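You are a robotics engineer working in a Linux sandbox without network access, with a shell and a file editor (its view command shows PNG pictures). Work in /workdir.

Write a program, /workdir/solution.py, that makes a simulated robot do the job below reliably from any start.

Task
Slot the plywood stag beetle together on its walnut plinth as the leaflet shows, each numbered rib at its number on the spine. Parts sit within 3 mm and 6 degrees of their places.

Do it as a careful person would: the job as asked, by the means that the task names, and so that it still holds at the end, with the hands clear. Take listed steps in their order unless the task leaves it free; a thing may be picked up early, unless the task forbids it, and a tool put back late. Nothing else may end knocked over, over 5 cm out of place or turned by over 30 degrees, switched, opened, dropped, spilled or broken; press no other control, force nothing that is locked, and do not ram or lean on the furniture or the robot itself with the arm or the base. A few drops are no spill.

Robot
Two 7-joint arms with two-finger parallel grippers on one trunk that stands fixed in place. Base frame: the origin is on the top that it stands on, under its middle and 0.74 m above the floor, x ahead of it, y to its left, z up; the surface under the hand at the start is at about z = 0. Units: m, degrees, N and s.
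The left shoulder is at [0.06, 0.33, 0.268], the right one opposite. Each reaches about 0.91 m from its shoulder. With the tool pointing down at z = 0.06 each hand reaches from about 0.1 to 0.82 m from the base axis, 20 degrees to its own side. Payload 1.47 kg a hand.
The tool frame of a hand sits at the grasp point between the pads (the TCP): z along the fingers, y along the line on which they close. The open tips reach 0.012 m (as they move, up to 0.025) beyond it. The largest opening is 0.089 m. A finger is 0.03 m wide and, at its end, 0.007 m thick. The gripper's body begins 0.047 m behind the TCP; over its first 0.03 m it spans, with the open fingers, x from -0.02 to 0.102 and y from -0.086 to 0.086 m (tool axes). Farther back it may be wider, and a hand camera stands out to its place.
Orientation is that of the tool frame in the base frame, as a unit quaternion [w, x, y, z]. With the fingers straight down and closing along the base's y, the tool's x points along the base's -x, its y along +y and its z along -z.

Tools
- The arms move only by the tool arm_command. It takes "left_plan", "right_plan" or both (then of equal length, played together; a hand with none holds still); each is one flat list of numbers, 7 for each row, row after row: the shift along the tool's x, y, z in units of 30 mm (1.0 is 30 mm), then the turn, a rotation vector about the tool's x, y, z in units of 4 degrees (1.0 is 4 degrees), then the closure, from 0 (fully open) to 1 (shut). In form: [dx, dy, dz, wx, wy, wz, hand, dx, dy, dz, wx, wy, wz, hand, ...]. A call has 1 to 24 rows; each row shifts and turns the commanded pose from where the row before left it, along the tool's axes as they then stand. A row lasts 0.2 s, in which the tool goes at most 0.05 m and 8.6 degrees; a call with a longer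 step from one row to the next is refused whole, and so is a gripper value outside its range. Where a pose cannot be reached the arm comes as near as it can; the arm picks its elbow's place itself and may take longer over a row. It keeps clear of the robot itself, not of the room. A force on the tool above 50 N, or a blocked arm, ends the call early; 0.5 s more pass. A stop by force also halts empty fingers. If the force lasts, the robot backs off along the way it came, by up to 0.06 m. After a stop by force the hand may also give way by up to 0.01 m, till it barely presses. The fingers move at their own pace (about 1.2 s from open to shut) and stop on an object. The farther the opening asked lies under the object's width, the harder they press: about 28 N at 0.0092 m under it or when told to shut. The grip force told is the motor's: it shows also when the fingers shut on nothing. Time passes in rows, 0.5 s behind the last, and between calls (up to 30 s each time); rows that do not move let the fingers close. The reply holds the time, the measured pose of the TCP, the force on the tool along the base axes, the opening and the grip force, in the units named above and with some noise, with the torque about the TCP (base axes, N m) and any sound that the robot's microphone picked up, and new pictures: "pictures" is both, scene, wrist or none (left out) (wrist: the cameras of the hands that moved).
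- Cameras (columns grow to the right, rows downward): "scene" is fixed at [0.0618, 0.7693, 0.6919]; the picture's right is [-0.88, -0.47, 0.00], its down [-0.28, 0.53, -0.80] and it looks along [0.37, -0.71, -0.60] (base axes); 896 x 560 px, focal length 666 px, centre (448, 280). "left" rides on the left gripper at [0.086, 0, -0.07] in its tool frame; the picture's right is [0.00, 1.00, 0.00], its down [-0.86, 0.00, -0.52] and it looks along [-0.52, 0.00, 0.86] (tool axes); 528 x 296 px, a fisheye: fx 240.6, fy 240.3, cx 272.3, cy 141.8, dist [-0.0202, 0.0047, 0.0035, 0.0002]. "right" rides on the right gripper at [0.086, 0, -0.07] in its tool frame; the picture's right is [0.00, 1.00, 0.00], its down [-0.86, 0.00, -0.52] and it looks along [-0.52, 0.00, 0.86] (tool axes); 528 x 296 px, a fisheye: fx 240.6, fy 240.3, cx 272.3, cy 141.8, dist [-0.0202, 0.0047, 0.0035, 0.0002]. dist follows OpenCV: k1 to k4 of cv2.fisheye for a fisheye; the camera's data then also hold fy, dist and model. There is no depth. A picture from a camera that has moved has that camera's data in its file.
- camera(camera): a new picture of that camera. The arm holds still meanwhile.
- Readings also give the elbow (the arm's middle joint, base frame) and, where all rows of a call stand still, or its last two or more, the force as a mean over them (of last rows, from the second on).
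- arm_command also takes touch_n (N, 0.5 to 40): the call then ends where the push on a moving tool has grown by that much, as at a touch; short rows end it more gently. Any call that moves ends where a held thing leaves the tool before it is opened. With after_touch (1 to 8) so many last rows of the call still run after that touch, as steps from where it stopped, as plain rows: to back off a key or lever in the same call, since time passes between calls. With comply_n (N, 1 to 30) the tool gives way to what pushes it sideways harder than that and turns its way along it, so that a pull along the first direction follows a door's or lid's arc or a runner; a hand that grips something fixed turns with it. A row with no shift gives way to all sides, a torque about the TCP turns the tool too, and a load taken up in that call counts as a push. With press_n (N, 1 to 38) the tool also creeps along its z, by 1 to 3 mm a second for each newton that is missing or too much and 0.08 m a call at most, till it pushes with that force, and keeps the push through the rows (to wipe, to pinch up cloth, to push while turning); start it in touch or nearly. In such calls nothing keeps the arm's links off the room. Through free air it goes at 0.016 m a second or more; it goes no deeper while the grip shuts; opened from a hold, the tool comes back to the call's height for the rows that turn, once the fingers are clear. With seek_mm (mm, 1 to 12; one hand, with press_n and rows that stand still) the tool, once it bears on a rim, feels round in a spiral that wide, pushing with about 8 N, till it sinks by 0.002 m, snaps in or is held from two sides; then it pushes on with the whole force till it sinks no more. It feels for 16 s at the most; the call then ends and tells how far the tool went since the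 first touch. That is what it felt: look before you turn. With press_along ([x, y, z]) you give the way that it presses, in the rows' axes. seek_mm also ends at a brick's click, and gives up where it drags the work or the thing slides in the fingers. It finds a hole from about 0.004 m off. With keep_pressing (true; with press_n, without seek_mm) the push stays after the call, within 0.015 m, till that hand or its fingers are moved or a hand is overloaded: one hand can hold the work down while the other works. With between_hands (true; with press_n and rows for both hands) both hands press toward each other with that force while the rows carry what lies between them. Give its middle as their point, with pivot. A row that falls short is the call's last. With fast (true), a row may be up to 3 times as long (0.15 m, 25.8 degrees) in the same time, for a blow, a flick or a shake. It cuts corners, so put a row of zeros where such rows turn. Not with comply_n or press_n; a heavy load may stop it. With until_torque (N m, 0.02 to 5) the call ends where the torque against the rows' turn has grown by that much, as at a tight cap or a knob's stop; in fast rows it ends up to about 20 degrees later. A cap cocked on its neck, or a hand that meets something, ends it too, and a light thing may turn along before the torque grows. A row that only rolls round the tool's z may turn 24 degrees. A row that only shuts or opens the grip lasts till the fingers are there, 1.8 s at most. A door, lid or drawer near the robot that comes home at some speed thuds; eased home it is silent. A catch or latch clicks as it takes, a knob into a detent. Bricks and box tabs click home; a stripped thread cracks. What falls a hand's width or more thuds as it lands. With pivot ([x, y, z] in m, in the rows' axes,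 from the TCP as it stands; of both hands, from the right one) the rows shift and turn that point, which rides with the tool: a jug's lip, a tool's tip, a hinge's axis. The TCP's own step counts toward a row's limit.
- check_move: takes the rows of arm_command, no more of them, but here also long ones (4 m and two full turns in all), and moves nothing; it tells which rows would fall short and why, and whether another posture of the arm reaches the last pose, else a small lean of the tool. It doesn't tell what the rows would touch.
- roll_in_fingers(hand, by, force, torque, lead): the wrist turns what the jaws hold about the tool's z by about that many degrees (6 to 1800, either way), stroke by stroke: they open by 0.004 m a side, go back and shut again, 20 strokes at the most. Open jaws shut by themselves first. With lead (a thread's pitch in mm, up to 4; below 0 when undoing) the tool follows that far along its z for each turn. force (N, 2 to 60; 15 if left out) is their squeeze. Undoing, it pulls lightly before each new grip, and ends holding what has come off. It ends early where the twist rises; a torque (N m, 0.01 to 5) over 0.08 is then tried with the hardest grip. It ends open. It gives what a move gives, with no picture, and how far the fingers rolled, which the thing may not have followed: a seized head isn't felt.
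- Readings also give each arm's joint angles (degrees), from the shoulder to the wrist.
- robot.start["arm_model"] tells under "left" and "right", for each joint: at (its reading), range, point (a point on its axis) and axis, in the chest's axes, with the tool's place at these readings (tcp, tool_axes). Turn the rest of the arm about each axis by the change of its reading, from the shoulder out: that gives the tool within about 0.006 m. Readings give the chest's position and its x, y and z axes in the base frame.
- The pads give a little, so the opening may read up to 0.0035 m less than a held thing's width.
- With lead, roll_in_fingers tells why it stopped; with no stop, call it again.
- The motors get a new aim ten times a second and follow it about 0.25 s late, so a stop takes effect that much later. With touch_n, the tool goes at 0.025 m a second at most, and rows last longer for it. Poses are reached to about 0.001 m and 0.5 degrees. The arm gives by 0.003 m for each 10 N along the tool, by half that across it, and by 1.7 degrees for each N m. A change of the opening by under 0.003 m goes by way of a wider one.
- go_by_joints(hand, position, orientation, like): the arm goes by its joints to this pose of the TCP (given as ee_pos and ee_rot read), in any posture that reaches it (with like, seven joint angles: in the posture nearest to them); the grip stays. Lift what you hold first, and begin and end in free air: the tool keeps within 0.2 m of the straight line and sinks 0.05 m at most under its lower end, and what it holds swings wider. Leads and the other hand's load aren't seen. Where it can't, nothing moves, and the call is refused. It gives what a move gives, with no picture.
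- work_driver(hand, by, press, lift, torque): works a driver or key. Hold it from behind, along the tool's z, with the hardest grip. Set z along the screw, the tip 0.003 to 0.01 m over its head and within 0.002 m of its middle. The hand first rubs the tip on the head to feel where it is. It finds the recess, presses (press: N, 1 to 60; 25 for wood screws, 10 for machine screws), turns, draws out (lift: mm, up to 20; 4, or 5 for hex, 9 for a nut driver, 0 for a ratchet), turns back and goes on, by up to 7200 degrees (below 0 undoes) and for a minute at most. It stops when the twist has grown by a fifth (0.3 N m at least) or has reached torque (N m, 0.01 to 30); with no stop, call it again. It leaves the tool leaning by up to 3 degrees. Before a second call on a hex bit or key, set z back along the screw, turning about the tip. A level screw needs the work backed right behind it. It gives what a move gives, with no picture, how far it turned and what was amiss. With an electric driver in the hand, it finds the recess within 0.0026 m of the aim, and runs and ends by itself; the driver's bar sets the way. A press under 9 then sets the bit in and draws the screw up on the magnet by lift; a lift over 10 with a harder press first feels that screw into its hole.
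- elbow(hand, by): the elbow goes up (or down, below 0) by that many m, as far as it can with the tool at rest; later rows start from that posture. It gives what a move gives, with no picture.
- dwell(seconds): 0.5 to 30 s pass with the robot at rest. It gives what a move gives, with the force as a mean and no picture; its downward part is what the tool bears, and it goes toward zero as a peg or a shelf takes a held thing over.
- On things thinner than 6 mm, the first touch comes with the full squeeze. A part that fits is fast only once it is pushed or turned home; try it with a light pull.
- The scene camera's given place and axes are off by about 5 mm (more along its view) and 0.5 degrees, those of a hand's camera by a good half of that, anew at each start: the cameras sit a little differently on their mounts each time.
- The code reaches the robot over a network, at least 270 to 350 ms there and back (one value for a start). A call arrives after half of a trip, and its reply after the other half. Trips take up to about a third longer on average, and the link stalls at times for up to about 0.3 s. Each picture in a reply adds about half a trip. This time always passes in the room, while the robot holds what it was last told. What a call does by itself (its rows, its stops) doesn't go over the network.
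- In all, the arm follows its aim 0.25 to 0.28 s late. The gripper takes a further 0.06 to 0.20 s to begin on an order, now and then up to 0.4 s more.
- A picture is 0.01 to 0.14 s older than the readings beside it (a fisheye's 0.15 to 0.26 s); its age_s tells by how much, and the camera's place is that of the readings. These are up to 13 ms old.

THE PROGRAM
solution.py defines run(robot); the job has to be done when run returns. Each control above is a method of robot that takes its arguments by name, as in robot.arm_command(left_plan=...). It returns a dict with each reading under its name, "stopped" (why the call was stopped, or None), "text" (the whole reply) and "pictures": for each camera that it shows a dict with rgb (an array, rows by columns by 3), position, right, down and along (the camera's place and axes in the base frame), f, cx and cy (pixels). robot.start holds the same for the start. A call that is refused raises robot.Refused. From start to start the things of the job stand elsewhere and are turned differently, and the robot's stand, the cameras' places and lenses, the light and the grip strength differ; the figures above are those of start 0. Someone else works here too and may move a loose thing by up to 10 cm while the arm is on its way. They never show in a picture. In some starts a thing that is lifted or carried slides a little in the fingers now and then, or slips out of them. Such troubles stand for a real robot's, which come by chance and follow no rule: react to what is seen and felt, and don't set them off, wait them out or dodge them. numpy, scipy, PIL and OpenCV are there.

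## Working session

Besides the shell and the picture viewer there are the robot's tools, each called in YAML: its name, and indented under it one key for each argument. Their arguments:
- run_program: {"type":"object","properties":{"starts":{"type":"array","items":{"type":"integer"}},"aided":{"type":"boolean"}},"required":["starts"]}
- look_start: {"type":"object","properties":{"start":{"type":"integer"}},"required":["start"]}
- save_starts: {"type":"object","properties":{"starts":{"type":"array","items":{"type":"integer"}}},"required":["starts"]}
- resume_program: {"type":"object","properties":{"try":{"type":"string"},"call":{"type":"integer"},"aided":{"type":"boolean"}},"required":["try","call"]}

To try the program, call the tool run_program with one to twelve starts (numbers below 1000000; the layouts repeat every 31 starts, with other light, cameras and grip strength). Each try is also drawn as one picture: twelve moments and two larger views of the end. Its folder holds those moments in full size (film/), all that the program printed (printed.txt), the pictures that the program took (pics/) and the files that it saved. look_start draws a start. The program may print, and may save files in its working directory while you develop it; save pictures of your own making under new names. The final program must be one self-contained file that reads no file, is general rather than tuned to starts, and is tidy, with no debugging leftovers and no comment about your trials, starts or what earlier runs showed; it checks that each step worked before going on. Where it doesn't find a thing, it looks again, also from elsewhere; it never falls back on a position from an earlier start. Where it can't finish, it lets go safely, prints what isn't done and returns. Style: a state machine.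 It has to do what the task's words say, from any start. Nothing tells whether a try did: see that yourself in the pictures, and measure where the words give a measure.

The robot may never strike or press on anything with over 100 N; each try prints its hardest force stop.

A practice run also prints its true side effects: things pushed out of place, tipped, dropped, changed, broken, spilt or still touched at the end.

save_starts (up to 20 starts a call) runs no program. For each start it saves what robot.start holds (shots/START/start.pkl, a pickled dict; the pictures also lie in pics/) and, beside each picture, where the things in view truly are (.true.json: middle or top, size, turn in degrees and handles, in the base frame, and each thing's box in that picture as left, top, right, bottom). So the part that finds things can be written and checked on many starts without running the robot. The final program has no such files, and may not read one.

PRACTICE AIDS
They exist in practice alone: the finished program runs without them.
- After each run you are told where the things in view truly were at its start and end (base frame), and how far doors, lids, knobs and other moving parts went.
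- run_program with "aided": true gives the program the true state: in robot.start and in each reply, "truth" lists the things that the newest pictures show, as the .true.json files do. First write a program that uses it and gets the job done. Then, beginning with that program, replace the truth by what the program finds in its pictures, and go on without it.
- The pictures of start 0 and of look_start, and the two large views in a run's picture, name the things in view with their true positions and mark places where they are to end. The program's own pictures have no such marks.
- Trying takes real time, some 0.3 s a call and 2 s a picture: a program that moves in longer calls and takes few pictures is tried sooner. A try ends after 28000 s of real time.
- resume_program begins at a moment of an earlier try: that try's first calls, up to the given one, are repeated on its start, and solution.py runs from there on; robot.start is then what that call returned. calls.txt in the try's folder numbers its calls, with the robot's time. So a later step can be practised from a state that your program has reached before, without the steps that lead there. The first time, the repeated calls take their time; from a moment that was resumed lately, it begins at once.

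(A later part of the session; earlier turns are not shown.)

```bash
cd /workdir; cat src/c_kit.py
```

```text
# ---------------------------------------------------------------- the kit

Grasp = namedtuple("Grasp", "tool width cost")   # the tool's pose in the part's frame

SPINE = shift(5, 0, 46)   # the spine's place on the plinth
ACROSS = turn(z=90)
RACK_FLOOR = 6
LIGHTLY = 1.5   # newtons; much more ahead of the front legs would lever the tail out of the plinth
LEANS = range(-60, 61, 15)

# name: place along the plinth, foot from the middle, place in the rack
ARCHES = {"wide": (-72, 52, (63, 98)), "medium": (-6, 46, (-63, 102)), "narrow": (65, 40, (63, 58))}
# number: place along the spine, width, height, depth of the slot, place in the rack
RIBS = {1: (-110, 44, 32, 13, (-63, -68)), 2: (-88, 68, 40, 17, (63, -62)),
        3: (-66, 84, 47, 20, (-63, 0)), 4: (-44, 94, 51, 22, (-63, 68)),
        5: (-22, 100, 53, 24, (63, 18)), 6: (0, 88, 51, 22, (-63, 34)),
        7: (26, 78, 44, 19, (63, -22)), 8: (48, 62, 40, 17, (-63, -34))}


class Seat(namedtuple("Seat", "base place stroke snug force", defaults=[0, 7])):
    """A place for a part on a base.

    The part slides down into it by a stroke, the last of which is snug, and may be pushed with this force.
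    """

    @property
    def pose(self):
        return self.base.pose @ self.place


class Part(Thing):
    """A piece of the model: where a rack holds it, its seat in the model, how it may be held."""

    def __init__(self, name, prisms, rack, place, goal, grasps, symmetry=180):
        super().__init__(name, prisms)
        self.parent, self.local, self.goal, self.grasps = rack, place, goal, grasps
        self.turns = [turn(z=angle) for angle in range(0, 360, symmetry)]   # that leave it looking the same
        self.stands = []   # seats in which it can be set down for a new grasp
        self.beds = []   # where it can be laid down, to get at it from all sides
        self.haunts = [Seat(rack, place, 10)] if rack else []   # seats in which to look for it first
        self.spare_grasps = []   # for when it has fallen
        self.trail = []   # the last two spots at which it was taken up or lost
        self.bumps = []   # unseen things that a finger has met beside it
        self.dead_ends = []   # stances at it to which an arm found no way
        self.done = False

    def sit(self, seat):
        self.parent, self.local, self.done = seat.base, seat.place, seat is self.goal

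    def leave_trail(self):
        if self.known:
            self.trail = [*self.trail[-1:], self.centre[:2]]

    def lose(self):
        self.leave_trail()
        self.parent, self.local, self.bumps, self.done = None, None, [], False

    def found_loose(self, pose):
        """Takes note of where the part lies. One that belongs flat, like the head, is the same either side up."""
        over = self.high[2] == 6 and pose[2, 2] < 0
        self.attach(None, pose @ shift(z=6) @ turn(x=180) if over else pose)
        if pose[2, 2] < 0.99 or pose[2, 3] > 3 or self.trail:
            self.grasps, self.spare_grasps = self.grasps + self.spare_grasps, []

    def distance(self, a, b):
        """How far any bit of the part moves between two poses, apart from turns that leave it the same."""
        ends = self.points[::9]
        return min(np.linalg.norm(apply(a @ symmetry, ends) - apply(b, ends), axis=1).max() for symmetry in self.turns)


def grasp(x, z, lean=0, cost=0.0, width=6, frame=np.eye(4)):
    """A grasp from above with the middle of the finger tips at (x, z), leaning toward positive x."""
    tool = frame @ shift(x, 0, z) @ turn(y=lean) @ DOWN @ shift(z=-tip_reach(width))
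    return Grasp(tool, width, cost + abs(lean) / 10)


def corner_grasp(x, z, lean, width=6, frame=np.eye(4)):
    """A leaning grasp with the lower corner of the finger tips at (x, z)."""
    return grasp(x - math.copysign(16 * cos(lean), lean), z + 16 * abs(sin(lean)), lean, 0, width, frame)


def beside_slot(z, floor, steepest=60, cost=0.0):
    """Grasps that leave the middle of a cross piece free for the spine."""
    return [grasp(side * (5 + 16 * cos(lean)), max(z, floor + 2 + 16 * sin(lean)), side * lean, cost)
            for side in (1, -1) for lean in range(0, steepest + 1, 15)]


def edge_grasps(sheet, x):
    """Grasps across the height of a sheet that lies on either face."""
    strip = sheet.points[np.abs(sheet.points[:, 0] - x) < 15.5, 2]
    return [grasp(x, -1.7, 0, 4, round(np.ptp(strip)), shift(z=strip.min() + np.ptp(strip) / 2) @ turn(x=angle))
            for angle in (90, -90)]


def face_grasps(sheet):
    """Grasps from all around on the outermost bits of a sheet."""
    grasps = []
    for lean in range(0, 361 // len(sheet.turns) + 1, 30):
        x, _, z = sheet.points[np.argmax(sheet.points @ (sin(lean) + 0.05, 0, cos(lean)))]
        grasps.append(grasp(x - 13 * sin(lean), z - 13 * cos(lean), lean)._replace(cost=7))
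    return grasps


def presses(sheet):
    """Ways of setting the tips of the shut fingers on the upper face of a sheet that has fallen over."""
    face, (points, normals) = sheet.pose @ sheet.prisms[0].frame, sheet.prisms[0].outline(8)
    spots = apply(face, np.insert(points - 4 * normals, 2, 3 * np.sign(face[2, 2]), axis=1))
    frames = [inverse(sheet.pose) @ shift(*spot) @ turn(z=yaw) for spot in spots for yaw in range(0, 360, 30)]
    return [corner_grasp(1.5, 0, lean, 0, frame) for frame in frames for lean in (15, 30, 50) if abs(face[2, 2]) > 0.7]


def make_plinth():
    holes = [rectangle(x, side * foot, 6.3, 10.3) for x, foot, _ in ARCHES.values() for side in (1, -1)]
    holes.append(rectangle(-5, -63, 40.3, 6.3))
    return Thing("plinth", [lying([rectangle(0, 0, 228, 154, 8)], 0, 12, BLACK, BLACK, 10),
                            lying([rectangle(0, 0, 220, 146, 8), *holes], 12, 24, WALNUT, BURNT, 6)])


class Rack(Thing):
    """A board with slots, each (x, y, length). Blurred by shadows, these are drawn but not used as edges."""

    def __init__(self, name, slots):
        outline = rectangle(0, 0, 260, 250, 10)
        super().__init__(name, [lying([outline], 0, 16, PLY, BURNT, 6)])
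        holes = [rectangle(x, y, length + 0.6, 6.4) for x, y, length in slots]
        self.prisms, self.slots = [lying([outline, *holes], 0, 16, PLY, BURNT)], slots

    def stands(self, part):
        foot = np.ptp(part.points[part.points[:, 2] < 10, 0])
        return [Seat(self, shift(x, y, RACK_FLOOR), 10) for x, y, length in self.slots if length > foot - 0.5]


def make_leaflet():
    """The board that leans back from its foot, which runs along y."""
    return Thing("leaflet", [Prism([rectangle(152, 0, 304, 424)], 3, turn(y=-61), PAPER, PAPER, 12)])


def make_extinguisher():
    """The room that the fire extinguisher takes past the table's far right corner, from the table's middle."""
    return Thing("fire extinguisher", [lying([rectangle(665, -875, 200, 600)], 0, 480, UNKNOWN, UNKNOWN, 100)])


def make_arch(name, rack, plinth):
    x, foot, seat = ARCHES[name]
    under = [(16, 34), (16, 41.5), (foot - 11.5, 49), (foot - 5, 19), (foot - 5, 0), (foot + 5, 0)]
    over = [(16, 58), (16, 50.5), (foot - 11, 58.7), (foot - 4.7, 56), (foot + 5, 17.5)]
    top = mirrored([(3.15, 46), (3.15, 58), *over])
    return Part(name + " leg arch", upright(mirrored(under), top, BLACK, BLACK), rack, shift(*seat, RACK_FLOOR),
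                Seat(plinth, shift(x, 0, 12) @ ACROSS, 12, 8, 10), [grasp(0, 37, lean) for lean in LEANS])


def make_spine(rack, plinth):
    bottom = [(-127, 28), (-113, 11), (-91, 0), (91, 0), (126, 33)]
    top = [(-122, 41), (-114, 47), (-107, 52), (-92, 57), (-85, 60), (-70, 64.5), (-63, 67), (-48, 69.5),
           (-41, 71), (-26, 72.5), (-19, 72.5), (-4, 71), (4, 70), (12, 65), (16, 63), (30, 63), (44, 61),
           (51, 58), (58, 56), (62, 46), (81.9, 46), (82, 66), (110, 66), (110.1, 46), (126, 46)]
    bottom = notched(bottom, [(x - SPINE[0, 3], 12) for x, _, _ in ARCHES.values()])
    top = notched(top, [(x, 26 + depth) for x, _, _, depth, _ in RIBS.values()] + [(72, 34), (96, 59)])
    return Part("spine", upright(bottom, top, SHADED_PLY, BURNT), rack, shift(2, 100, RACK_FLOOR),
                Seat(plinth, SPINE, 24, 8, 10), [grasp(-8, 44, lean) for lean in LEANS], 360)


def make_rib(number, rack, spine):
    x, width, height, depth, seat = RIBS[number]
    bottom = notched([(-width / 2, 0), (width / 2, 0)], [(0, depth)])
    top = notched(dome(width, height, 3.5), [(-20, 21), (20, 21)] if 2 <= number <= 5 else [])
    colour = RED if number <= 6 else BLACK
    grasps = beside_slot(max(height - 27, 14.5), 10)
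    if number == 1:   # so small that leaning fingers get hold of it only over the spine
        grasps = beside_slot(14.5, 10, 15) + [grasp(8 * side, 26, 60 * side) for side in (1, -1)]
    return Part(f"rib {number}", upright(bottom, top, colour, colour), rack, shift(*seat, RACK_FLOOR),
                Seat(spine, shift(x, 0, 26) @ ACROSS, height - 4, depth - 4, 7 if number > 1 else 3.5), grasps)


def make_neck(spine):
    bottom = notched(mirrored([(14, 0), (24, 12)]), [(0, 12)])
    return Part("neck", upright(bottom, mirrored([(24, 24)]), SHADED_PLY, BURNT), None, None,
                Seat(spine, shift(72, 0, 22) @ ACROSS, 24, 8, 6), beside_slot(9, 0) + beside_slot(13, 10, 15, 3))


def make_rail(side, rack, spine):
    bottom = notched([(-45, 0), (45, 0)], [(x, 6) for x in (-33, -11, 11, 33)])
    grasps = [grasp(-11, 33), grasp(-24, 30, -19), corner_grasp(5, 29.5, 15), corner_grasp(1.5, 28, 30),
              corner_grasp(-2, 28.5, 45), corner_grasp(-2, 28.5, -45)]
    return Part(f"{'left' if side > 0 else 'right'} wing rail", upright(bottom, dome(90, 40, 7), SHADED_PLY, BURNT),
                rack, shift(-62 * side, 55, RACK_FLOOR), Seat(spine, shift(-55, 20 * side, 41.7), 34, 3), grasps)


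def make_head(rack, spine):
    half = [(-32, 19), (-29.5, 24.5), (-24, 27), (27, 27), (32, 25.5), (35, 22), (52, 29), (74, 25.5), (88, 11),
            (88, 5), (81, 5), (70.5, 18), (66.5, 18.5), (63.5, 11.5), (60, 11.5), (55, 20.5), (52, 20.5), (36, 13)]
    outline = half + [(x, -y) for x, y in half[::-1]]
    holes = [rectangle(0, 0, 28.3, 6.3), circle(24, 15, 2.7), circle(24, -15, 2.7)]
    return Part("head", [lying([outline, *holes], 0, 6, GREY, BLACK)], rack, shift(-58, -72, 26),
                Seat(spine, shift(96, 0, 46), 20, 16.5, LIGHTLY), [grasp(12, -3, lean, width=54) for lean in LEANS], 360)


class Eye(Part):
    """A domed bead on a stem."""

    glossy = True

    def __init__(self, side, head):
        solids = [lying([circle(0, 0, 2.5)], 0, 5, YELLOW, YELLOW), lying([circle(0, 0, 6.3)], 5, 13.2, YELLOW, YELLOW),
                  Ball(6.3, shift(z=13.2), YELLOW)]
        grasps = [grasp(x, 8, 0, x / 8, 13, ACROSS) for x in (0, 7, 10.5)]
        grasps += [corner_grasp(x, 6.8, lean, 13, ACROSS) for x, lean in ((6, 15), (3, 30), (1, 45), (-4.5, 90))]
        grasps.append(grasp(-4.5, -12, 90, 0, 5, ACROSS))   # by the stem, to pass it to the other hand
        super().__init__(f"{'left' if side > 0 else 'right'} eye", solids, None, None,
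                         Seat(head, shift(24, 15 * side, 1), 5, 2.5, LIGHTLY), grasps, 10)
        self.rests = [np.eye(4), *(turn(z=angle) @ shift(0, 12, 6.5) @ turn(x=90) for angle in range(0, 360, 15))]
        self.spare_grasps = [grasp(x, -4.5, 0, 9, 19, shift(z=9.7) @ turn(x=90) @ turn(y=90)) for x in (0, 11, -11)]
        self.spare_grasps += [grasp(x, -5.2, 0, 9, 5, turn(x=180)) for x in (0, 11)]
        self.spare_grasps += [corner_grasp(-1.5, 6.8, 64, 13, ACROSS)]
        self.spare_grasps += [corner_grasp(-4, -5, 64, width, shift(z=9.7) @ turn(x=90) @ turn(z=yaw))._replace(cost=12)
                              for yaw, width in ((0, 19), (90, 13), (180, 19), (270, 13))]

    def either_way_up(self, views):
        """The pose, overturned if the eye stands and shows a shaded stem over a lit shoulder instead of a lit dome."""
        shades = np.zeros(2)
        for view in views:
            near = unit((view.pose - self.pose)[:2, 3])
            shades += view.colours(view.project(self.pose[:3, 3] + [[(*2.5 * near, 17), (*4.5 * near, 14.5)]]))[0].sum(1)
        over = self.pose[2, 2] > 0.9 and shades[0] < 0.9 * shades[1]
        return self.pose @ shift(z=19.5) @ turn(x=180) if over else self.pose

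    def contour(self, viewer):
        sight = unit(viewer - (0, 0, 13.2))
        side = unit(np.cross((0, 0, 1), sight))
        normals = circle(0, 0, 6.3) / 6.3 @ (side, np.cross(sight, side))
        normals = normals[normals[:, 2] > 0]
        flanks = [sign * radius * side + (0, 0, z) for sign in (1, -1)
                  for radius, heights in ((2.5, (1, 2.5, 4)), (6.3, (6, 7.5, 9, 10.5, 12))) for z in heights]
        rims = self.points[:, 2] < 6
        return (np.vstack([6.3 * normals + (0, 0, 13.2), flanks, self.points[rims]]),
                np.vstack([np.cross(sight, normals), [(0, 0, 1)] * len(flanks), self.tangents[rims]]))


def make_plate(rack, plinth):
    prisms = upright(mirrored([(20, 0), (20, 12), (38, 12)]), mirrored([(38, 32)]), SHADED_PLY, BURNT)
    grasps = [corner_grasp(x, 14, lean, 76, turn(z=-90)) for x, lean in ((27, 0), (24, 10), (18, 20), (10, 35), (3, 50))]
    return Part("title plate", prisms, rack, shift(-62, 10, RACK_FLOOR),
                Seat(plinth, shift(-5, -63, 12), 12, 8), grasps)


def make_feeler(rack, spine):
    under = [(13, 0), (13, 4), (29.5, 8), (41, 23), (45, 25), (46.5, 29)]
    over = [(13, 14), (13, 10.3), (26, 13.4), (36.4, 27), (37, 32), (41.5, 33.8), (45, 32)]
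    prisms = upright(notched(mirrored(under), [(0, 7)]), mirrored(over), BLACK, BLACK)
    grasps = [grasp(side * 38, 14.5 + lean / 4, side * lean) for side in (1, -1) for lean in (0, 15, 30)]
    return Part("feeler", prisms, rack, shift(63, -102, RACK_FLOOR),
                Seat(spine, shift(96, 0, 52) @ ACROSS, 14, 3.5, LIGHTLY), grasps)


class Kit:
    """All that stands on the table; the parts are listed in the leaflet's order."""

    def __init__(self):
        slots = [(*seat, 2 * foot + 10) for _, foot, seat in ARCHES.values()]
        slots += [(*seat, width) for _, width, _, _, seat in RIBS.values()] + [(63, -102, 64), (-63, -102, 48)]
        ribs = Rack("rack of the ribs", slots)
        rest = Rack("rack of the spine", [(-3, 100, 214), (62, 55, 90), (-62, 55, 90), (-62, 10, 40), (50, 5, 5), (95, 5, 5)])
        self.plinth, self.racks, self.leaflet = make_plinth(), [ribs, rest], make_leaflet()
        self.extinguisher = make_extinguisher()
        self.spine = spine = make_spine(rest, self.plinth)
        self.neck, self.head = make_neck(spine), make_head(rest, spine)
        self.eyes = [Eye(1, self.head), Eye(-1, self.head)]
        self.arches = [make_arch(name, ribs, self.plinth) for name in ARCHES]
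        self.parts = [*self.arches, spine, *(make_rib(number, ribs, spine) for number in RIBS), self.neck,
                      make_rail(1, rest, spine), make_rail(-1, rest, spine), self.head, *self.eyes,
                      make_plate(rest, self.plinth), make_feeler(ribs, spine)]
        for part in set(self.parts) - {self.head, *self.eyes}:
            waists = (0, 40) if part in self.arches else (-45, 35) if part is spine else (0, 17)
            part.spare_grasps = sum((edge_grasps(part, x) for x in waists), face_grasps(part))
            part.stands = ribs.stands(part) + rest.stands(part)
        spine.stands, self.head.stands = [Seat(rest, spine.local, 10)], [Seat(rest, self.head.local, 0)]
        self.head.spare_grasps = [grasp(x, 1.3, 0, 4, 54) for x in (12, -9)]
        for eye in self.eyes:
            eye.stands = [Seat(rest, shift(x, y, 11), 5) for x, y, _ in rest.slots[-2:]]
            eye.beds = [Seat(rest, shift(75, -70, 16) @ pose, 3) for pose in eye.rests[1::6]]

    def scenery(self):
        return [thing for thing in (self.leaflet, self.extinguisher) if thing.known]

    def things(self):
        return self.scenery() + [thing for thing in (self.plinth, *self.racks, *self.parts) if thing.known]

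    def resting(self, but=None):
        """The things that no hand holds."""
        return [thing for thing in self.things() if not thing.held and thing is not but]

    def todo(self):
        return [part for part in self.parts if not part.done]

    def earlier(self, part):
        """The parts still to be put in before this one."""
        return [other for other in self.parts[:self.parts.index(part)] if not other.done]

    def on(self, carrier):
        return [part for part in self.parts if part.parent is carrier and part.known]

    def stack(self, thing):
        """A thing and all that it carries."""
        return [thing, *(carried for part in self.on(thing) for carried in self.stack(part))]

    def vacant(self, part, seat):
        """Whether a seat is free for a part, and leaves room for a hand at the loose ones."""
        return all(distance_to([other], apply(seat.pose, part.points), np.inf).min() > (5 if other.parent else 30)
                   for other in self.resting(part) if isinstance(other, Part))

    def around(self, part):
        """The parts that hem in a loose one, the nearest first."""
        gaps = {other: distance_to([other], apply(part.pose, part.points), np.inf).min() for other in self.todo()}
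        return [other for other in sorted(gaps, key=gaps.get) if other is not part and gaps[other] < 25 and not part.parent]

    def slides(self, part, way):
        """Whether a loose part can be shifted like this without meeting anything or leaving what it lies on."""
        others, shifts = self.resting(part) + part.bumps, np.linspace((0, 0, 3), way[:3, 3] + (0, 0, 3), 9)
        gaps = distance_to(others, apply(part.pose, part.points) + shifts[:, None]).min(1)
        heights = distance_to([self.plinth, *self.racks], part.centre + shifts)
        return gaps.min() > min(gaps[0], 2) - 0.5 and heights.max() < heights[0] + 1

    def room_for(self, thing, pose):
        """Whether the table is free for a thing at this pose."""
        others = [other for other in self.resting() if other.root is not thing]
        return distance_to(others, apply(shift(z=12) @ pose, thing.points)).min() > 10

    def seat_at(self, pose):
        return Seat(self.plinth, inverse(self.plinth.pose) @ pose, 20)

    @contextmanager
    def imagining(self, parts):
        """For the while, takes these parts to be in their places."""
        before = [(part.parent, part.local) for part in parts]
        for part in parts:
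            part.parent, part.local = part.goal.base, part.goal.place
        yield
        for part, state in zip(parts, before):
            part.parent, part.local = state
```

```bash
cd /workdir; cat src/e_survey.py src/h_scout.py
```

```text
# ---------------------------------------------------------------- finding things without a guess

CELL = 4
LEVELS = {TABLE: 0, PLY: 16, WALNUT: 24}   # of the table and the tops of the racks and the plinth
GRID = np.stack(np.meshgrid(np.arange(-200, 690, CELL), np.arange(-800, 840, CELL), indexing="ij"), -1).astype(float)


def tones(view):
    """Per pixel, as logarithms relative to the table: lightness, red over green, green over blue."""
    log = np.log(cv2.GaussianBlur(view.image, (3, 3), 0.7) + 6)
    tone = np.dstack([log[..., 1], log[..., 0] - log[..., 1], log[..., 1] - log[..., 2]])
    pixels = view.project(np.insert(GRID[60:180:3, 95:320:3], 2, 0, -1))
    column, row = pixels[view.shows(pixels)].astype(int).T
    bright = np.vstack([tone[row, column][tone[row, column, 0] > 4.1], (5, 0, 0)])
    coolest = bright[bright[:, 1:].sum(1).argsort()[:1 + len(bright) // 2]]
    return tone - np.median(coolest, axis=0)


def is_ply(light, red, yellow):
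    return (red + yellow > 0.35) & (light > -0.15)


def is_walnut(light, red, yellow):
    return (red + yellow > 0.3) & (light < -0.15) & (light > -1.5) & (red > 0.22) & (red < 0.85)


def is_paper(light, red, yellow):
    return (red + yellow > 0.08) & (red < 0.4) & (light > -0.1)


def is_yellow(light, red, yellow):
    return (yellow > 0.6) & (light > -0.6) & (red < 0.7)


def is_wood(light, red, yellow):
    return (red + yellow > 0.3) & (red < 0.75)


def is_red(light, red, yellow):
    return red > 0.6


def is_black(light, red, yellow):
    return (light < -0.55) & (red < 0.75)


LOOKS_LIKE = {YELLOW: is_yellow, SHADED_PLY: is_wood, RED: is_red, BLACK: is_black, GREY: is_black}


class Chart:
    """Views laid over a plan of the table, as far as they should show one kind of bare surface."""

    def __init__(self, views, things, surface=TABLE):
        self.views, self.surface = views, surface
        self.sheets = [self.sort_out(view, things) for view in views]

    def sort_out(self, view, things):
        """A view's tones, where it should show the surface, and where something may be lying on that."""
        height, width = view.image.shape[:2]
        pixels, tone = np.stack(np.meshgrid(np.arange(0.5, width, 2), np.arange(0.5, height, 2)), -1), tones(view)
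        bare = view.shows(pixels, 3, 1.0) & (view.render(pixels, things)[1] == self.surface).all(-1)
        odd = bare = cv2.erode(cv2.resize(bare.astype(np.uint8), (width, height)), np.ones((5, 5))) > 0
        if self.surface != TABLE and bare.any():
            odd = bare & (np.linalg.norm((tone - np.median(tone[bare], axis=0)) / (1.1, 0.4, 0.8), axis=-1) > 1)
        return np.moveaxis(tone, -1, 0), bare, odd

    def plan(self, kind, height, unseen=0.0):
        """For each cell, the share of the views that show this kind of colour there. Near views count most."""
        points, votes, counts = np.insert(GRID, 2, LEVELS[self.surface] + height, -1), 0.01 * unseen, 0.01
        for view, (tone, bare, odd) in zip(self.views, self.sheets):
            layers = np.dstack([kind(*tone) & odd, bare]).astype(np.float32)
            layers = cv2.remap(layers, view.project(points).astype(np.float32), None, cv2.INTER_LINEAR)
            weight = (430 / np.linalg.norm(points - view.pose[:3, 3], axis=-1)) ** 4
            votes, counts = votes + weight * layers[..., 0], counts + weight * layers[..., 1]
        return votes / counts

    @staticmethod
    def peaks(score, apart, count):
        for _ in range(count):
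            cell = np.unravel_index(score.argmax(), score.shape)
            if score[cell] > 0.02:
                yield cell
            score = np.where(np.linalg.norm(GRID - GRID[cell], axis=-1) < apart, 0, score)

    def rectangles(self, kind, thing, count):
        """The poses at which the top of a slab stands out best."""
        plan, angles, scores = self.plan(kind, thing.high[2], 0.3), range(-90, 90, 5), []
        offsets = CELL * np.stack(np.mgrid[-52:53, -52:53], -1)
        for angle in angles:
            outside = (np.abs(offsets @ about_z(angle)[:2, :2]) - thing.high[:2]).max(-1)
            zones = outside < 0, (outside < 0) & (outside > -20), (outside > 0) & (outside < 20)
            kernel = sum(weight * zone / zone.sum() for weight, zone in zip((0.5, 0.5, -0.7), zones))
            scores.append(cv2.filter2D(plan, -1, kernel, borderType=cv2.BORDER_CONSTANT))
        best = np.argmax(scores, axis=0)
        return [shift(*GRID[cell]) @ turn(z=angles[best[cell]]) for cell in self.peaks(np.max(scores, 0), 150, count)]

    def leaflet_foot(self):
        """The middle of the line behind which paper begins."""
        plan = self.plan(is_paper, 0) * (GRID[..., 0] > 400) * (np.abs(GRID[..., 1]) < 560)
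        kernel = np.outer([-1] * 5 + [0] + [1] * 5, np.ones(434 // CELL))
        return [shift(*GRID[cell]) for cell in self.peaks(cv2.filter2D(plan, -1, kernel), 60, 3)]

    def spots(self, part, likelihood, count):
        """Points of the surface where a lone patch of about the part's size shows, the plainest and likeliest first."""
        plan, radius = self.plan(LOOKS_LIKE[part.prisms[0].face], 11), part.high[0] / CELL
        score = cv2.GaussianBlur(plan, (0, 0), 1 + radius / 3) - 2.5 * cv2.GaussianBlur(plan, (0, 0), 6 + radius)
        return [np.r_[GRID[cell], LEVELS[self.surface]] for cell in self.peaks(score * likelihood, 12 + part.high[0], count)]


class Clues:
    """The sharp edges around a spot that no known thing explains, in a view redrawn at a pixel to the millimetre."""

    TURNS, NEUTRAL = 8, 0.35   # directions told apart; the strength that speaks neither for nor against an edge

    def __init__(self, view, things, spot, reach):
        self.origin, self.focal, self.reach = view.pose[:3, 3], math.dist(spot, view.pose[:3, 3]), reach
        ahead = unit(spot - self.origin)
        right = unit(np.cross(view.pose[:3, 1], ahead))
        self.axes = np.array([right, np.cross(ahead, right), ahead])
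        screen = spot + np.stack(np.mgrid[-reach:reach + 1, -reach:reach + 1], -1) @ self.axes[:2]
        pixels, self.rays = view.project(screen), unit(screen - self.origin)
        depth, expected = view.render(pixels, things)
        depth = np.minimum(depth, self.origin[2] / np.maximum(-self.rays[..., 2], 0.01))
        blind = ~view.shows(pixels) | np.isnan(expected[..., 0]) | (expected == PAPER).all(-1)
        blind[[0, -1]] = blind[:, [0, -1]] = True
        self.depth = np.where(blind, 0, depth * (self.rays @ ahead) + 3)
        steps = cv2.morphologyEx(np.dstack([np.nan_to_num(expected), self.depth]), cv2.MORPH_GRADIENT, np.ones((5, 5)))
        explained = blind | (steps.max(-1) > 20)
        strength, angle = self.sharp_edges(view.colours(pixels))
        self.fresh = np.where(explained, 0, strength) ** 2
        self.edges = (np.minimum(strength, np.where(explained, self.NEUTRAL, 1))[..., None]
                      * np.cos(angle[..., None] - np.pi * np.arange(self.TURNS) / self.TURNS) ** 8).astype(np.float32)
        self.merit = None

    def sharp_edges(self, image):
        """Per pixel, how much steeper the picture is than at a coarser scale, unlike at a shadow, and which way."""
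        fine, coarse = (np.array(np.gradient(cv2.GaussianBlur(np.log(image.clip(0) + 12), (0, 0), blur), axis=(0, 1)))
                        for blur in (0.8, 2.5))
        excess = (fine * (fine - coarse)).sum(0) / (np.linalg.norm(fine, axis=0) + 1e-9)
        return (excess.max(-1) * self.focal / 18).clip(0, 1), np.angle(((fine[0] + 1j * fine[1]) ** 2).sum(-1)) / 2

    def tolerate(self, radius):
        """From now on counts edges that miss by so many pixels."""
        edges = cv2.dilate(self.edges, cv2.getStructuringElement(cv2.MORPH_ELLIPSE, (2 * radius + 1,) * 2))
        self.merit = cv2.GaussianBlur(edges, (0, 0), 0.5 + radius / 2) - self.NEUTRAL

    def rate(self, poses, points, normals, pale):
        """How well the silhouette of a sheet with this outline meets the edges, at each of the poses.

        A pale sheet need not show where its dark rim is turned away.
        """
        axes, middles = (np.float32(self.axes @ a) for a in (poses[..., :3], poses[..., 3:] - self.origin[:, None]))
        sight = (axes * middles).sum(1)
        averted = sight[:, :2] @ normals.T + (points * normals).sum(1)
        face = -3 * np.sign(sight[:, 2:] * averted)
        x, y, z = (middles[:, k] + axes[:, k, :2] @ points.T + axes[:, k, 2:] * face for k in range(3))
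        dx, dy, dz = (axes[:, k, 1:2] * normals[:, 0] - axes[:, k, :1] * normals[:, 1] for k in range(3))
        turns = np.rint(np.arctan2(x * dz - z * dx, z * dy - y * dz) * (self.TURNS / np.pi)).astype(int) % self.TURNS
        i, j = (np.rint(self.focal * w / z + self.reach).clip(0, 2 * self.reach).astype(int) for w in (x, y))
        merit = self.merit[i, j, turns] * (z < self.depth[i, j])
        return (np.where(averted > 0, merit.clip(-0.05) / 2, merit) if pale else merit).mean(1)


class Hunt:
    """Seeks the poses around a spot at which a sheet explains the clues in several views at once."""

    NEAR, FAR = 40, 110
    FLOORS = 0, 0, 6, 16, 16, 16, 16, 24, 32, 40, 48   # heights at which it may rest, each as often as is likely

    def __init__(self, views, things, part, spot):
        self.part, self.spot, self.random = part, spot, np.random.default_rng(0)
        self.furniture = [thing for thing in things if not isinstance(thing, Part)]
        self.clues = [Clues(view, things, spot, self.FAR + int(part.radius)) for view in views]
        points, self.normals = part.prisms[0].outline(96)
        self.points, self.frame = points - points.mean(0), part.prisms[0].frame @ shift(*points.mean(0))

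    def depths(self, axes):
        """How far the sheet reaches below its middle when turned so."""
        return 3 * np.abs(axes[:, 2, 2]) - (axes[:, 2, :2] @ self.points[:40].T).min(1)

    def possible(self, poses, within):
        """Those of the poses that are near the spot and not sunk into the table or the furniture."""
        poses = poses[np.linalg.norm(poses[:, :2, 3] - self.spot[:2], axis=1) < within]
        return poses[(distance_to(self.furniture, poses[..., 3]) > 0.5) & (self.depths(poses) < poses[:, 2, 3] + 3)]

    def seeds(self, number):
        """Random poses, many of them square, each with some point of the outline on some unexplained edge."""
        random, fresh = self.random, np.array([clues.fresh for clues in self.clues], float) + 1e-9
        view, *pixel = np.unravel_index(random.choice(fresh.size, number, p=fresh.ravel() / fresh.sum()), fresh.shape)
        rays = np.array([clues.rays for clues in self.clues])[(view, *pixel)]
        origins = np.array([clues.origin for clues in self.clues])[view]
        angles = random.uniform(0, 360, (number, 3))
        angles -= angles % (1, 90, 180) * (random.random((number, 3)) < (0, 0.3, 0.5))
        axes = about_z(angles[:, 0]) @ spin(angles[:, 1], 1, 2) @ about_z(angles[:, 2])
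        anchors = np.einsum("nij,nj->ni", axes, np.c_[random.choice(self.points, number), random.choice((-3, 3), number)])
        heights = random.choice(self.FLOORS, number) + self.depths(axes) + anchors[:, 2]
        return np.dstack([axes, origins + rays * ((heights - origins[:, 2]) / rays[:, 2])[:, None] - anchors])

    def rate(self, poses, count):
        """The merits of poses by so many points of the outline. One view alone counts for little."""
        batches, pale = np.array_split(poses, 1 + len(poses) // 4000), self.part.prisms[0].face == SHADED_PLY
        merits = np.array([np.concatenate([clues.rate(batch, self.points[:count], self.normals[:count], pale)
                                           for batch in batches]) for clues in self.clues])
        return merits.sum(0) - 0.7 * merits.max(0)

    def improve(self, poses, count, size):
        """For each pose the best of some that lie a random step away."""
        steps = np.insert(self.random.normal(0, size, (len(poses), 9, 6)), 0, 0, axis=1).reshape(-1, 6)
        levers = np.r_[self.points.std(0)[::-1], np.linalg.norm(self.points.std(0))]
        tried = poses.repeat(10, axis=0)
        tried[..., :3] = tried[..., :3] @ Rotation.from_rotvec(steps[:, 3:] / levers).as_matrix()
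        tried[..., 3] += steps[:, :3]
        return tried[10 * np.arange(len(poses)) + self.rate(tried, count).reshape(-1, 10).argmax(1)]

    def poses(self):
        seeds = self.seeds(800000)
        return self.best(seeds, self.NEAR) + self.best(seeds, self.FAR)

    def best(self, poses, within):
        """A few unlike poses of the part within a distance of the spot, grown from these seeds."""
        found = []
        for radius, count, keep, rounds in ((3, 6, 60000, 0), (3, 16, 8000, 0), (3, 48, 1200, 5), (2, 64, 400, 5),
                                            (1, 96, 150, 5), (0, 96, 100, 5), (0, 96, 100, 0)):
            for clues in self.clues:
                clues.tolerate(radius)
            poses = self.possible(poses, within)
            poses = poses[np.argsort(-self.rate(poses, count))[:keep]]
            for _ in range(rounds):
                poses = self.improve(poses, count, 0.6 * (radius + 1))
        for pose in poses:
            pose = np.vstack([pose, (0, 0, 0, 1)]) @ inverse(self.frame)
            if len(found) < 8 and all(self.part.distance(pose, other) > 4 + len(found) for other in found):
                found.append(pose)
        return found


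def levelled(part):
    """The nearest pose in which a part would stand or lie squarely on the table, a rack or the plinth."""
    axis, middle = np.abs(part.pose[2, :3]).argmax(), shift(*part.centre)
    up = part.pose[:3, axis] * np.sign(part.pose[2, axis])
    pose = middle @ turn(*np.degrees(np.cross(up, (0, 0, 1)))) @ inverse(middle) @ part.pose
    return shift(z=min(np.subtract([*LEVELS.values()], apply(pose, part.points)[:, 2].min()), key=abs)) @ pose
# ---------------------------------------------------------------- looking around

ROUGHLY = (5, 5, 2, 0, 0, 3)   # uncertainties: mm along and degrees about a thing's axes
SLID = (3, 3, 0, 0, 0, 1)
RESTING = (5, 5, 0, 0, 0, 10)
MOUNTED = (3.5, 3, 3.5, 0.3, 0.3, 0.3)
IN_SLOT = (0.5, 0.3, 0.2, 2, 0.3, 0.3)
AS_GRIPPED = (0.4, 0.2, 0.4, 0.3, 0.7, 0.3)
IN_FINGERS = (2, 0.2, 2, 0.5, 3, 0.5)
SLIPPED = (2.5, 0.2, 2.5, 0.5, 5, 0.5)
IN_MODEL = (0.6, 0.6, 0.3, 0.8, 0.4, 0.3)
ANYHOW = (1.5, 1.5, 3, 2, 2, 2)
ASKEW = (2, 2, 3, 5, 5, 3)
# where the left hand looks for an overview, as x, y, azimuth, elevation; the right hand mirrors it
LOOKOUTS = (230, 110, 140, 85), (490, 170, 180, 98), (530, 440, 180, 98), (300, 520, 180, 98), (130, 600, 250, 90)


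def sights(distances, azimuths, elevations, slack=(0, 20, -20, 40, -40)):
    """Ways of looking, (cost, distance, azimuth, elevation); earlier distances and elevations are preferred."""
    return [(near + low + abs(off) / 25, distance, azimuth + off, elevation)
            for near, distance in enumerate(distances) for low, elevation in enumerate(elevations)
            for azimuth in azimuths for off in slack]


class Scout:
    """Finds the things on the table."""

    def __init__(self, kit, arms):
        self.kit, self.arms = kit, arms
        self.views, self.rounds, self.calibrated = [], 0, False

    def survey(self):
        self.overview()
        self.find_furniture()
        if not self.calibrated:
            self.calibrate(self.views + self.circle_plinth(12))
            self.calibrated = True
        for part in reversed(self.kit.parts):
            if part.local is None and not any(self.find_seated(part, seat) for seat in part.haunts):
                self.find_loose(part)

    def fit(self, views, thing, uncertainty, reaches=(6, 2)):
        """Fits a thing, with what it carries, from where it is believed to be."""
        return Fit(views, self.kit.things(), self.kit.stack(thing), {thing: uncertainty}).run(reaches)

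    def confirm(self, views, thing):
        """Makes sure that a thing on the table has stayed where it was, and refines its pose."""
        fit = self.fit(views, thing, SLID)
        if fit.denies(thing, 0.62):
            fit.undo()
            raise Lost(thing)

    def find_in_fingers(self, views, part, doubted):
        """Fits a held part anew where the views speak for that: clearly so, unless its believed pose is in doubt."""
        believed, middle = part.local, shift(*apply(part.local, part.middle))
        unmoved = self.fit(views, part, AS_GRIPPED, (2,))
        unmoved.undo()
        best = self.fit(views, part, IN_FINGERS, (6, 3, 2))
        if (doubted or best.denies(part, 0.8)) and not part.glossy:
            slides = [shift(*-drop * part.parent.pose[2, :3] * (1, 0, 1)) @ middle @ turn(y=angle) @ inverse(middle) @ believed
                      for drop in (0, 3, 7, 12, 17) for angle in (0, 8, -8, 17, -17)]
            self.settle(views, part, slides, SLIPPED)
            slid = self.fit(views, part, IN_FINGERS, (2, 2))
            best = slid if slid.beats(best, 0.05 if doubted else 0.4) else best
        best.place(best.value)
        if not best.beats(unmoved, 0.1 if doubted else 0.35):
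            part.local = believed

    def sits_well(self, views, part):
        """Whether a part shows just where its seat should hold it."""
        believed = part.pose @ shift(*part.middle)
        fit = Fit(views, self.kit.things(), [part], {part: ANYHOW}).run((8, 3, 2))
        distance, angle = separation(believed, part.pose @ shift(*part.middle))
        fit.undo()
        if fit.denies(part, 0.4):
            raise Lost(part)
        return distance < 2.7 and angle < 5.5

    def watch(self, stance, part):
        """Pictures of a held part and of where it is to go: the other hand's, if it can take one, and the holder's."""
        arm, things, views = stance.arm, self.kit.resting(), []
        target = (apply(stance.pose, part.middle) + part.centre) / 2
        azimuths = heading(stance.pose) + np.array([90, -90])
        options = [(cost + 5 * hidden(part, viewpoint(target, *sight) @ CAMERA_MOUNT, things), *sight)
                   for cost, *sight in sights((190, 240, 300), azimuths, (25, 38, 50), range(-60, 61, 15))]
        with suppress(NoWay):
            views.append(arm.other.look(target, options, arm.balls([arm.joints, stance.joints])))
        return views + [arm.picture()]

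    def overview(self):
        """New pictures of the whole table, from other places than the last time."""
        nearer, aside = 40 - 40 * cos(137 * self.rounds), 70 * sin(137 * self.rounds)
        self.views, self.rounds = [], self.rounds + 1
        for arm, (x, y, azimuth, elevation) in itertools.product(self.arms, LOOKOUTS):
            with suppress(NoWay):
                self.views.append(arm.look((x - nearer, y * arm.side + aside, 0),
                                           sights([430], [azimuth * arm.side], [elevation, elevation - 10])))
        if len(self.views) < len(LOOKOUTS):
            raise Trouble("the table cannot be overlooked")

    def arms_for(self, target):
        """The arms, the one first for which the target lies better."""
        return sorted(self.arms, key=lambda arm: abs(math.dist(target[:2], arm.linkage.shoulder[:2]) - 380))

    def settle(self, views, thing, poses, uncertainty, reaches=(6, 2)):
        """Fits a thing, with what it carries, from each pose on its carrier. Leaves it at the best fit."""
        fits = []
        for pose in poses:
            thing.local = pose
            fits.append(self.fit(views, thing, uncertainty, reaches))
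        best = max(fits, key=Fit.evidence)
        best.place(best.value)
        return best

    def find_slab(self, slab, kind):
        """Finds a rack or the plinth in the overview."""
        if slab.known:
            with suppress(Lost):
                return self.confirm(self.views, slab)
        before, fits = slab.local, []
        for pose in Chart(self.views, []).rectangles(kind, slab, 2):
            view = min(self.views, key=lambda view: view.off_centre(pose[:3, 3]))
            fits.append(self.settle([view], slab, [pose @ turn(z=angle) for angle in (0, 90, 180, 270)], ROUGHLY))
        best = max(fits, key=Fit.support, default=None)
        if best is None or best.support() < 0.65:
            slab.local = before
            raise Trouble(f"the {slab.name} is not to be seen")
        best.place(best.value)
        slab.local[2, 3] = 0

    def find_furniture(self):
        kit = self.kit
        for slab, kind in ((kit.plinth, is_walnut), (kit.racks[0], is_ply), (kit.racks[1], is_ply)):
            self.find_slab(slab, kind)
        self.calibrate(self.views)
        if not kit.leaflet.known:
            feet = Chart(self.views, kit.things()).leaflet_foot()
            if not feet or self.settle(self.views, kit.leaflet, feet, (6, 15, 0, 0, 0, 2), (14, 4, 2)).support() < 0.35:
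                kit.leaflet.local = None
                raise Trouble("the leaflet is not to be seen")
            kit.extinguisher.local = shift(y=kit.leaflet.pose[1, 3])

    def calibrate(self, views):
        """Fits where the cameras sit on the hands together with the plinth and the racks."""
        slabs = [self.kit.plinth, *self.kit.racks]
        free = {**dict.fromkeys(slabs, SLID), **{arm.camera: MOUNTED for arm in self.arms if not self.calibrated}}
        return Fit(views, self.kit.things(), slabs, free).run((8, 3, 2))

    @staticmethod
    def circle(arm, centre):
        """Close pictures of a point from as many of three sides as the arm gets to."""
        views, bearing = [], math.degrees(math.atan2(*(centre - arm.linkage.shoulder)[1::-1]))
        for side, elevations in ((100, (55, 65)), (180, (85, 95)), (-100, (55, 65))):
            with suppress(NoWay):
                views.append(arm.look(centre, sights((220, 270), [bearing + side], elevations)))
        return views

    def circle_plinth(self, height):
        return [view for arm in self.arms[::-1] for view in self.circle(arm, apply(self.kit.plinth.pose, (0, 0, height)))]

    def close_views(self, centre):
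        """Pictures of a point from close by, eked out with the overview where too few can be had."""
        views = []
        for arm in self.arms_for(centre):
            views += self.circle(arm, centre) if len(views) < 3 else []
        return views + sorted(self.views, key=lambda view: view.off_centre(centre))[:max(3 - len(views), 0)]

    def find_seated(self, part, seat):
        """Looks for a part in a seat, where it may also sit askew or too high."""
        views = self.close_views(apply(seat.pose, part.middle))
        part.sit(seat)
        with suppress(Lost):
            enough = 0.5 if seat is part.goal else 0.67
            if self.sits_well(views, part) and self.fit(views, part, IN_SLOT, (3, 2)).support(part) > enough:
                return True
        raised = [shift(z=share * seat.stroke) @ seat.place for share in (0, 0.25, 0.5, 0.75, 1)]
        part.done = False
        if self.settle(views, part, raised, ASKEW, (8, 3, 2)).support(part) < 0.6:
            part.local = None
        return part.known

    def recognise(self, views, part, spot):
        """The pose in which the views show a loose part near a spot, if they do."""
        things, part.parent = self.kit.things(), None
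        if part.glossy:
            near = np.linalg.norm(GRID - spot[:2], axis=-1) < 50
            poses = [shift(*place) @ rest for surface in LEVELS
                     for place in Chart(views, things, surface).spots(part, near, 1) for rest in part.rests]
            found = poses and self.settle(views, part, poses, RESTING, (7, 3, 2)).support() > 0.3
            found = found and self.settle(views, part, [part.either_way_up(views)], RESTING, (3, 2)).support() > 0.45
        else:
            askew = self.settle(views, part, Hunt(views, things, part, spot).poses(), ASKEW, (4, 2, 2))
            pose, square = part.pose, self.settle(views, part, [levelled(part)], RESTING, (3, 2))
            best = askew if askew.beats(square, 0.15 if part.distance(pose, part.pose) > 2.5 else 0.6) else square
            best.place(best.value)
            found = best.evidence() > 45
        pose, part.local = part.local, None
        return pose if found else None

    def likely_spots(self, part):
        """Spots along a part's last way, and those where the overview shows patches of its colour."""
        likelihood = (np.abs(GRID - (285, self.kit.leaflet.pose[1, 3])) < (355, 620)).all(-1)
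        if part.trail:
            start, end = part.trail[0], part.trail[-1]
            way = np.linspace(start, end, 1 + math.ceil((math.dist(start, end) - 30) / 130))
            likelihood = likelihood * (1 + 2 * np.exp(-(np.linalg.norm(GRID[..., None, :] - way, axis=-1).min(-1) / 150) ** 2))
            yield from np.insert(way, 2, 16, axis=1)
        for surface in LEVELS if part.trail else [TABLE]:
            yield from Chart(self.views, self.kit.things(), surface).spots(part, likelihood, 4 if surface == TABLE else 2)

    def find_loose(self, part):
        """Looks closely at the likely spots, and once more where the part turns up far aside."""
        for spot in self.likely_spots(part):
            pose = self.recognise(self.close_views(spot), part, spot)
            if pose is not None and math.dist(spot, apply(pose, part.middle)) > 40:
                spot = apply(pose, part.middle)
                pose = self.recognise(self.close_views(spot), part, spot)
            if pose is not None:
                return part.found_loose(pose)
        raise Trouble(f"the {part.name} is not to be seen")
```

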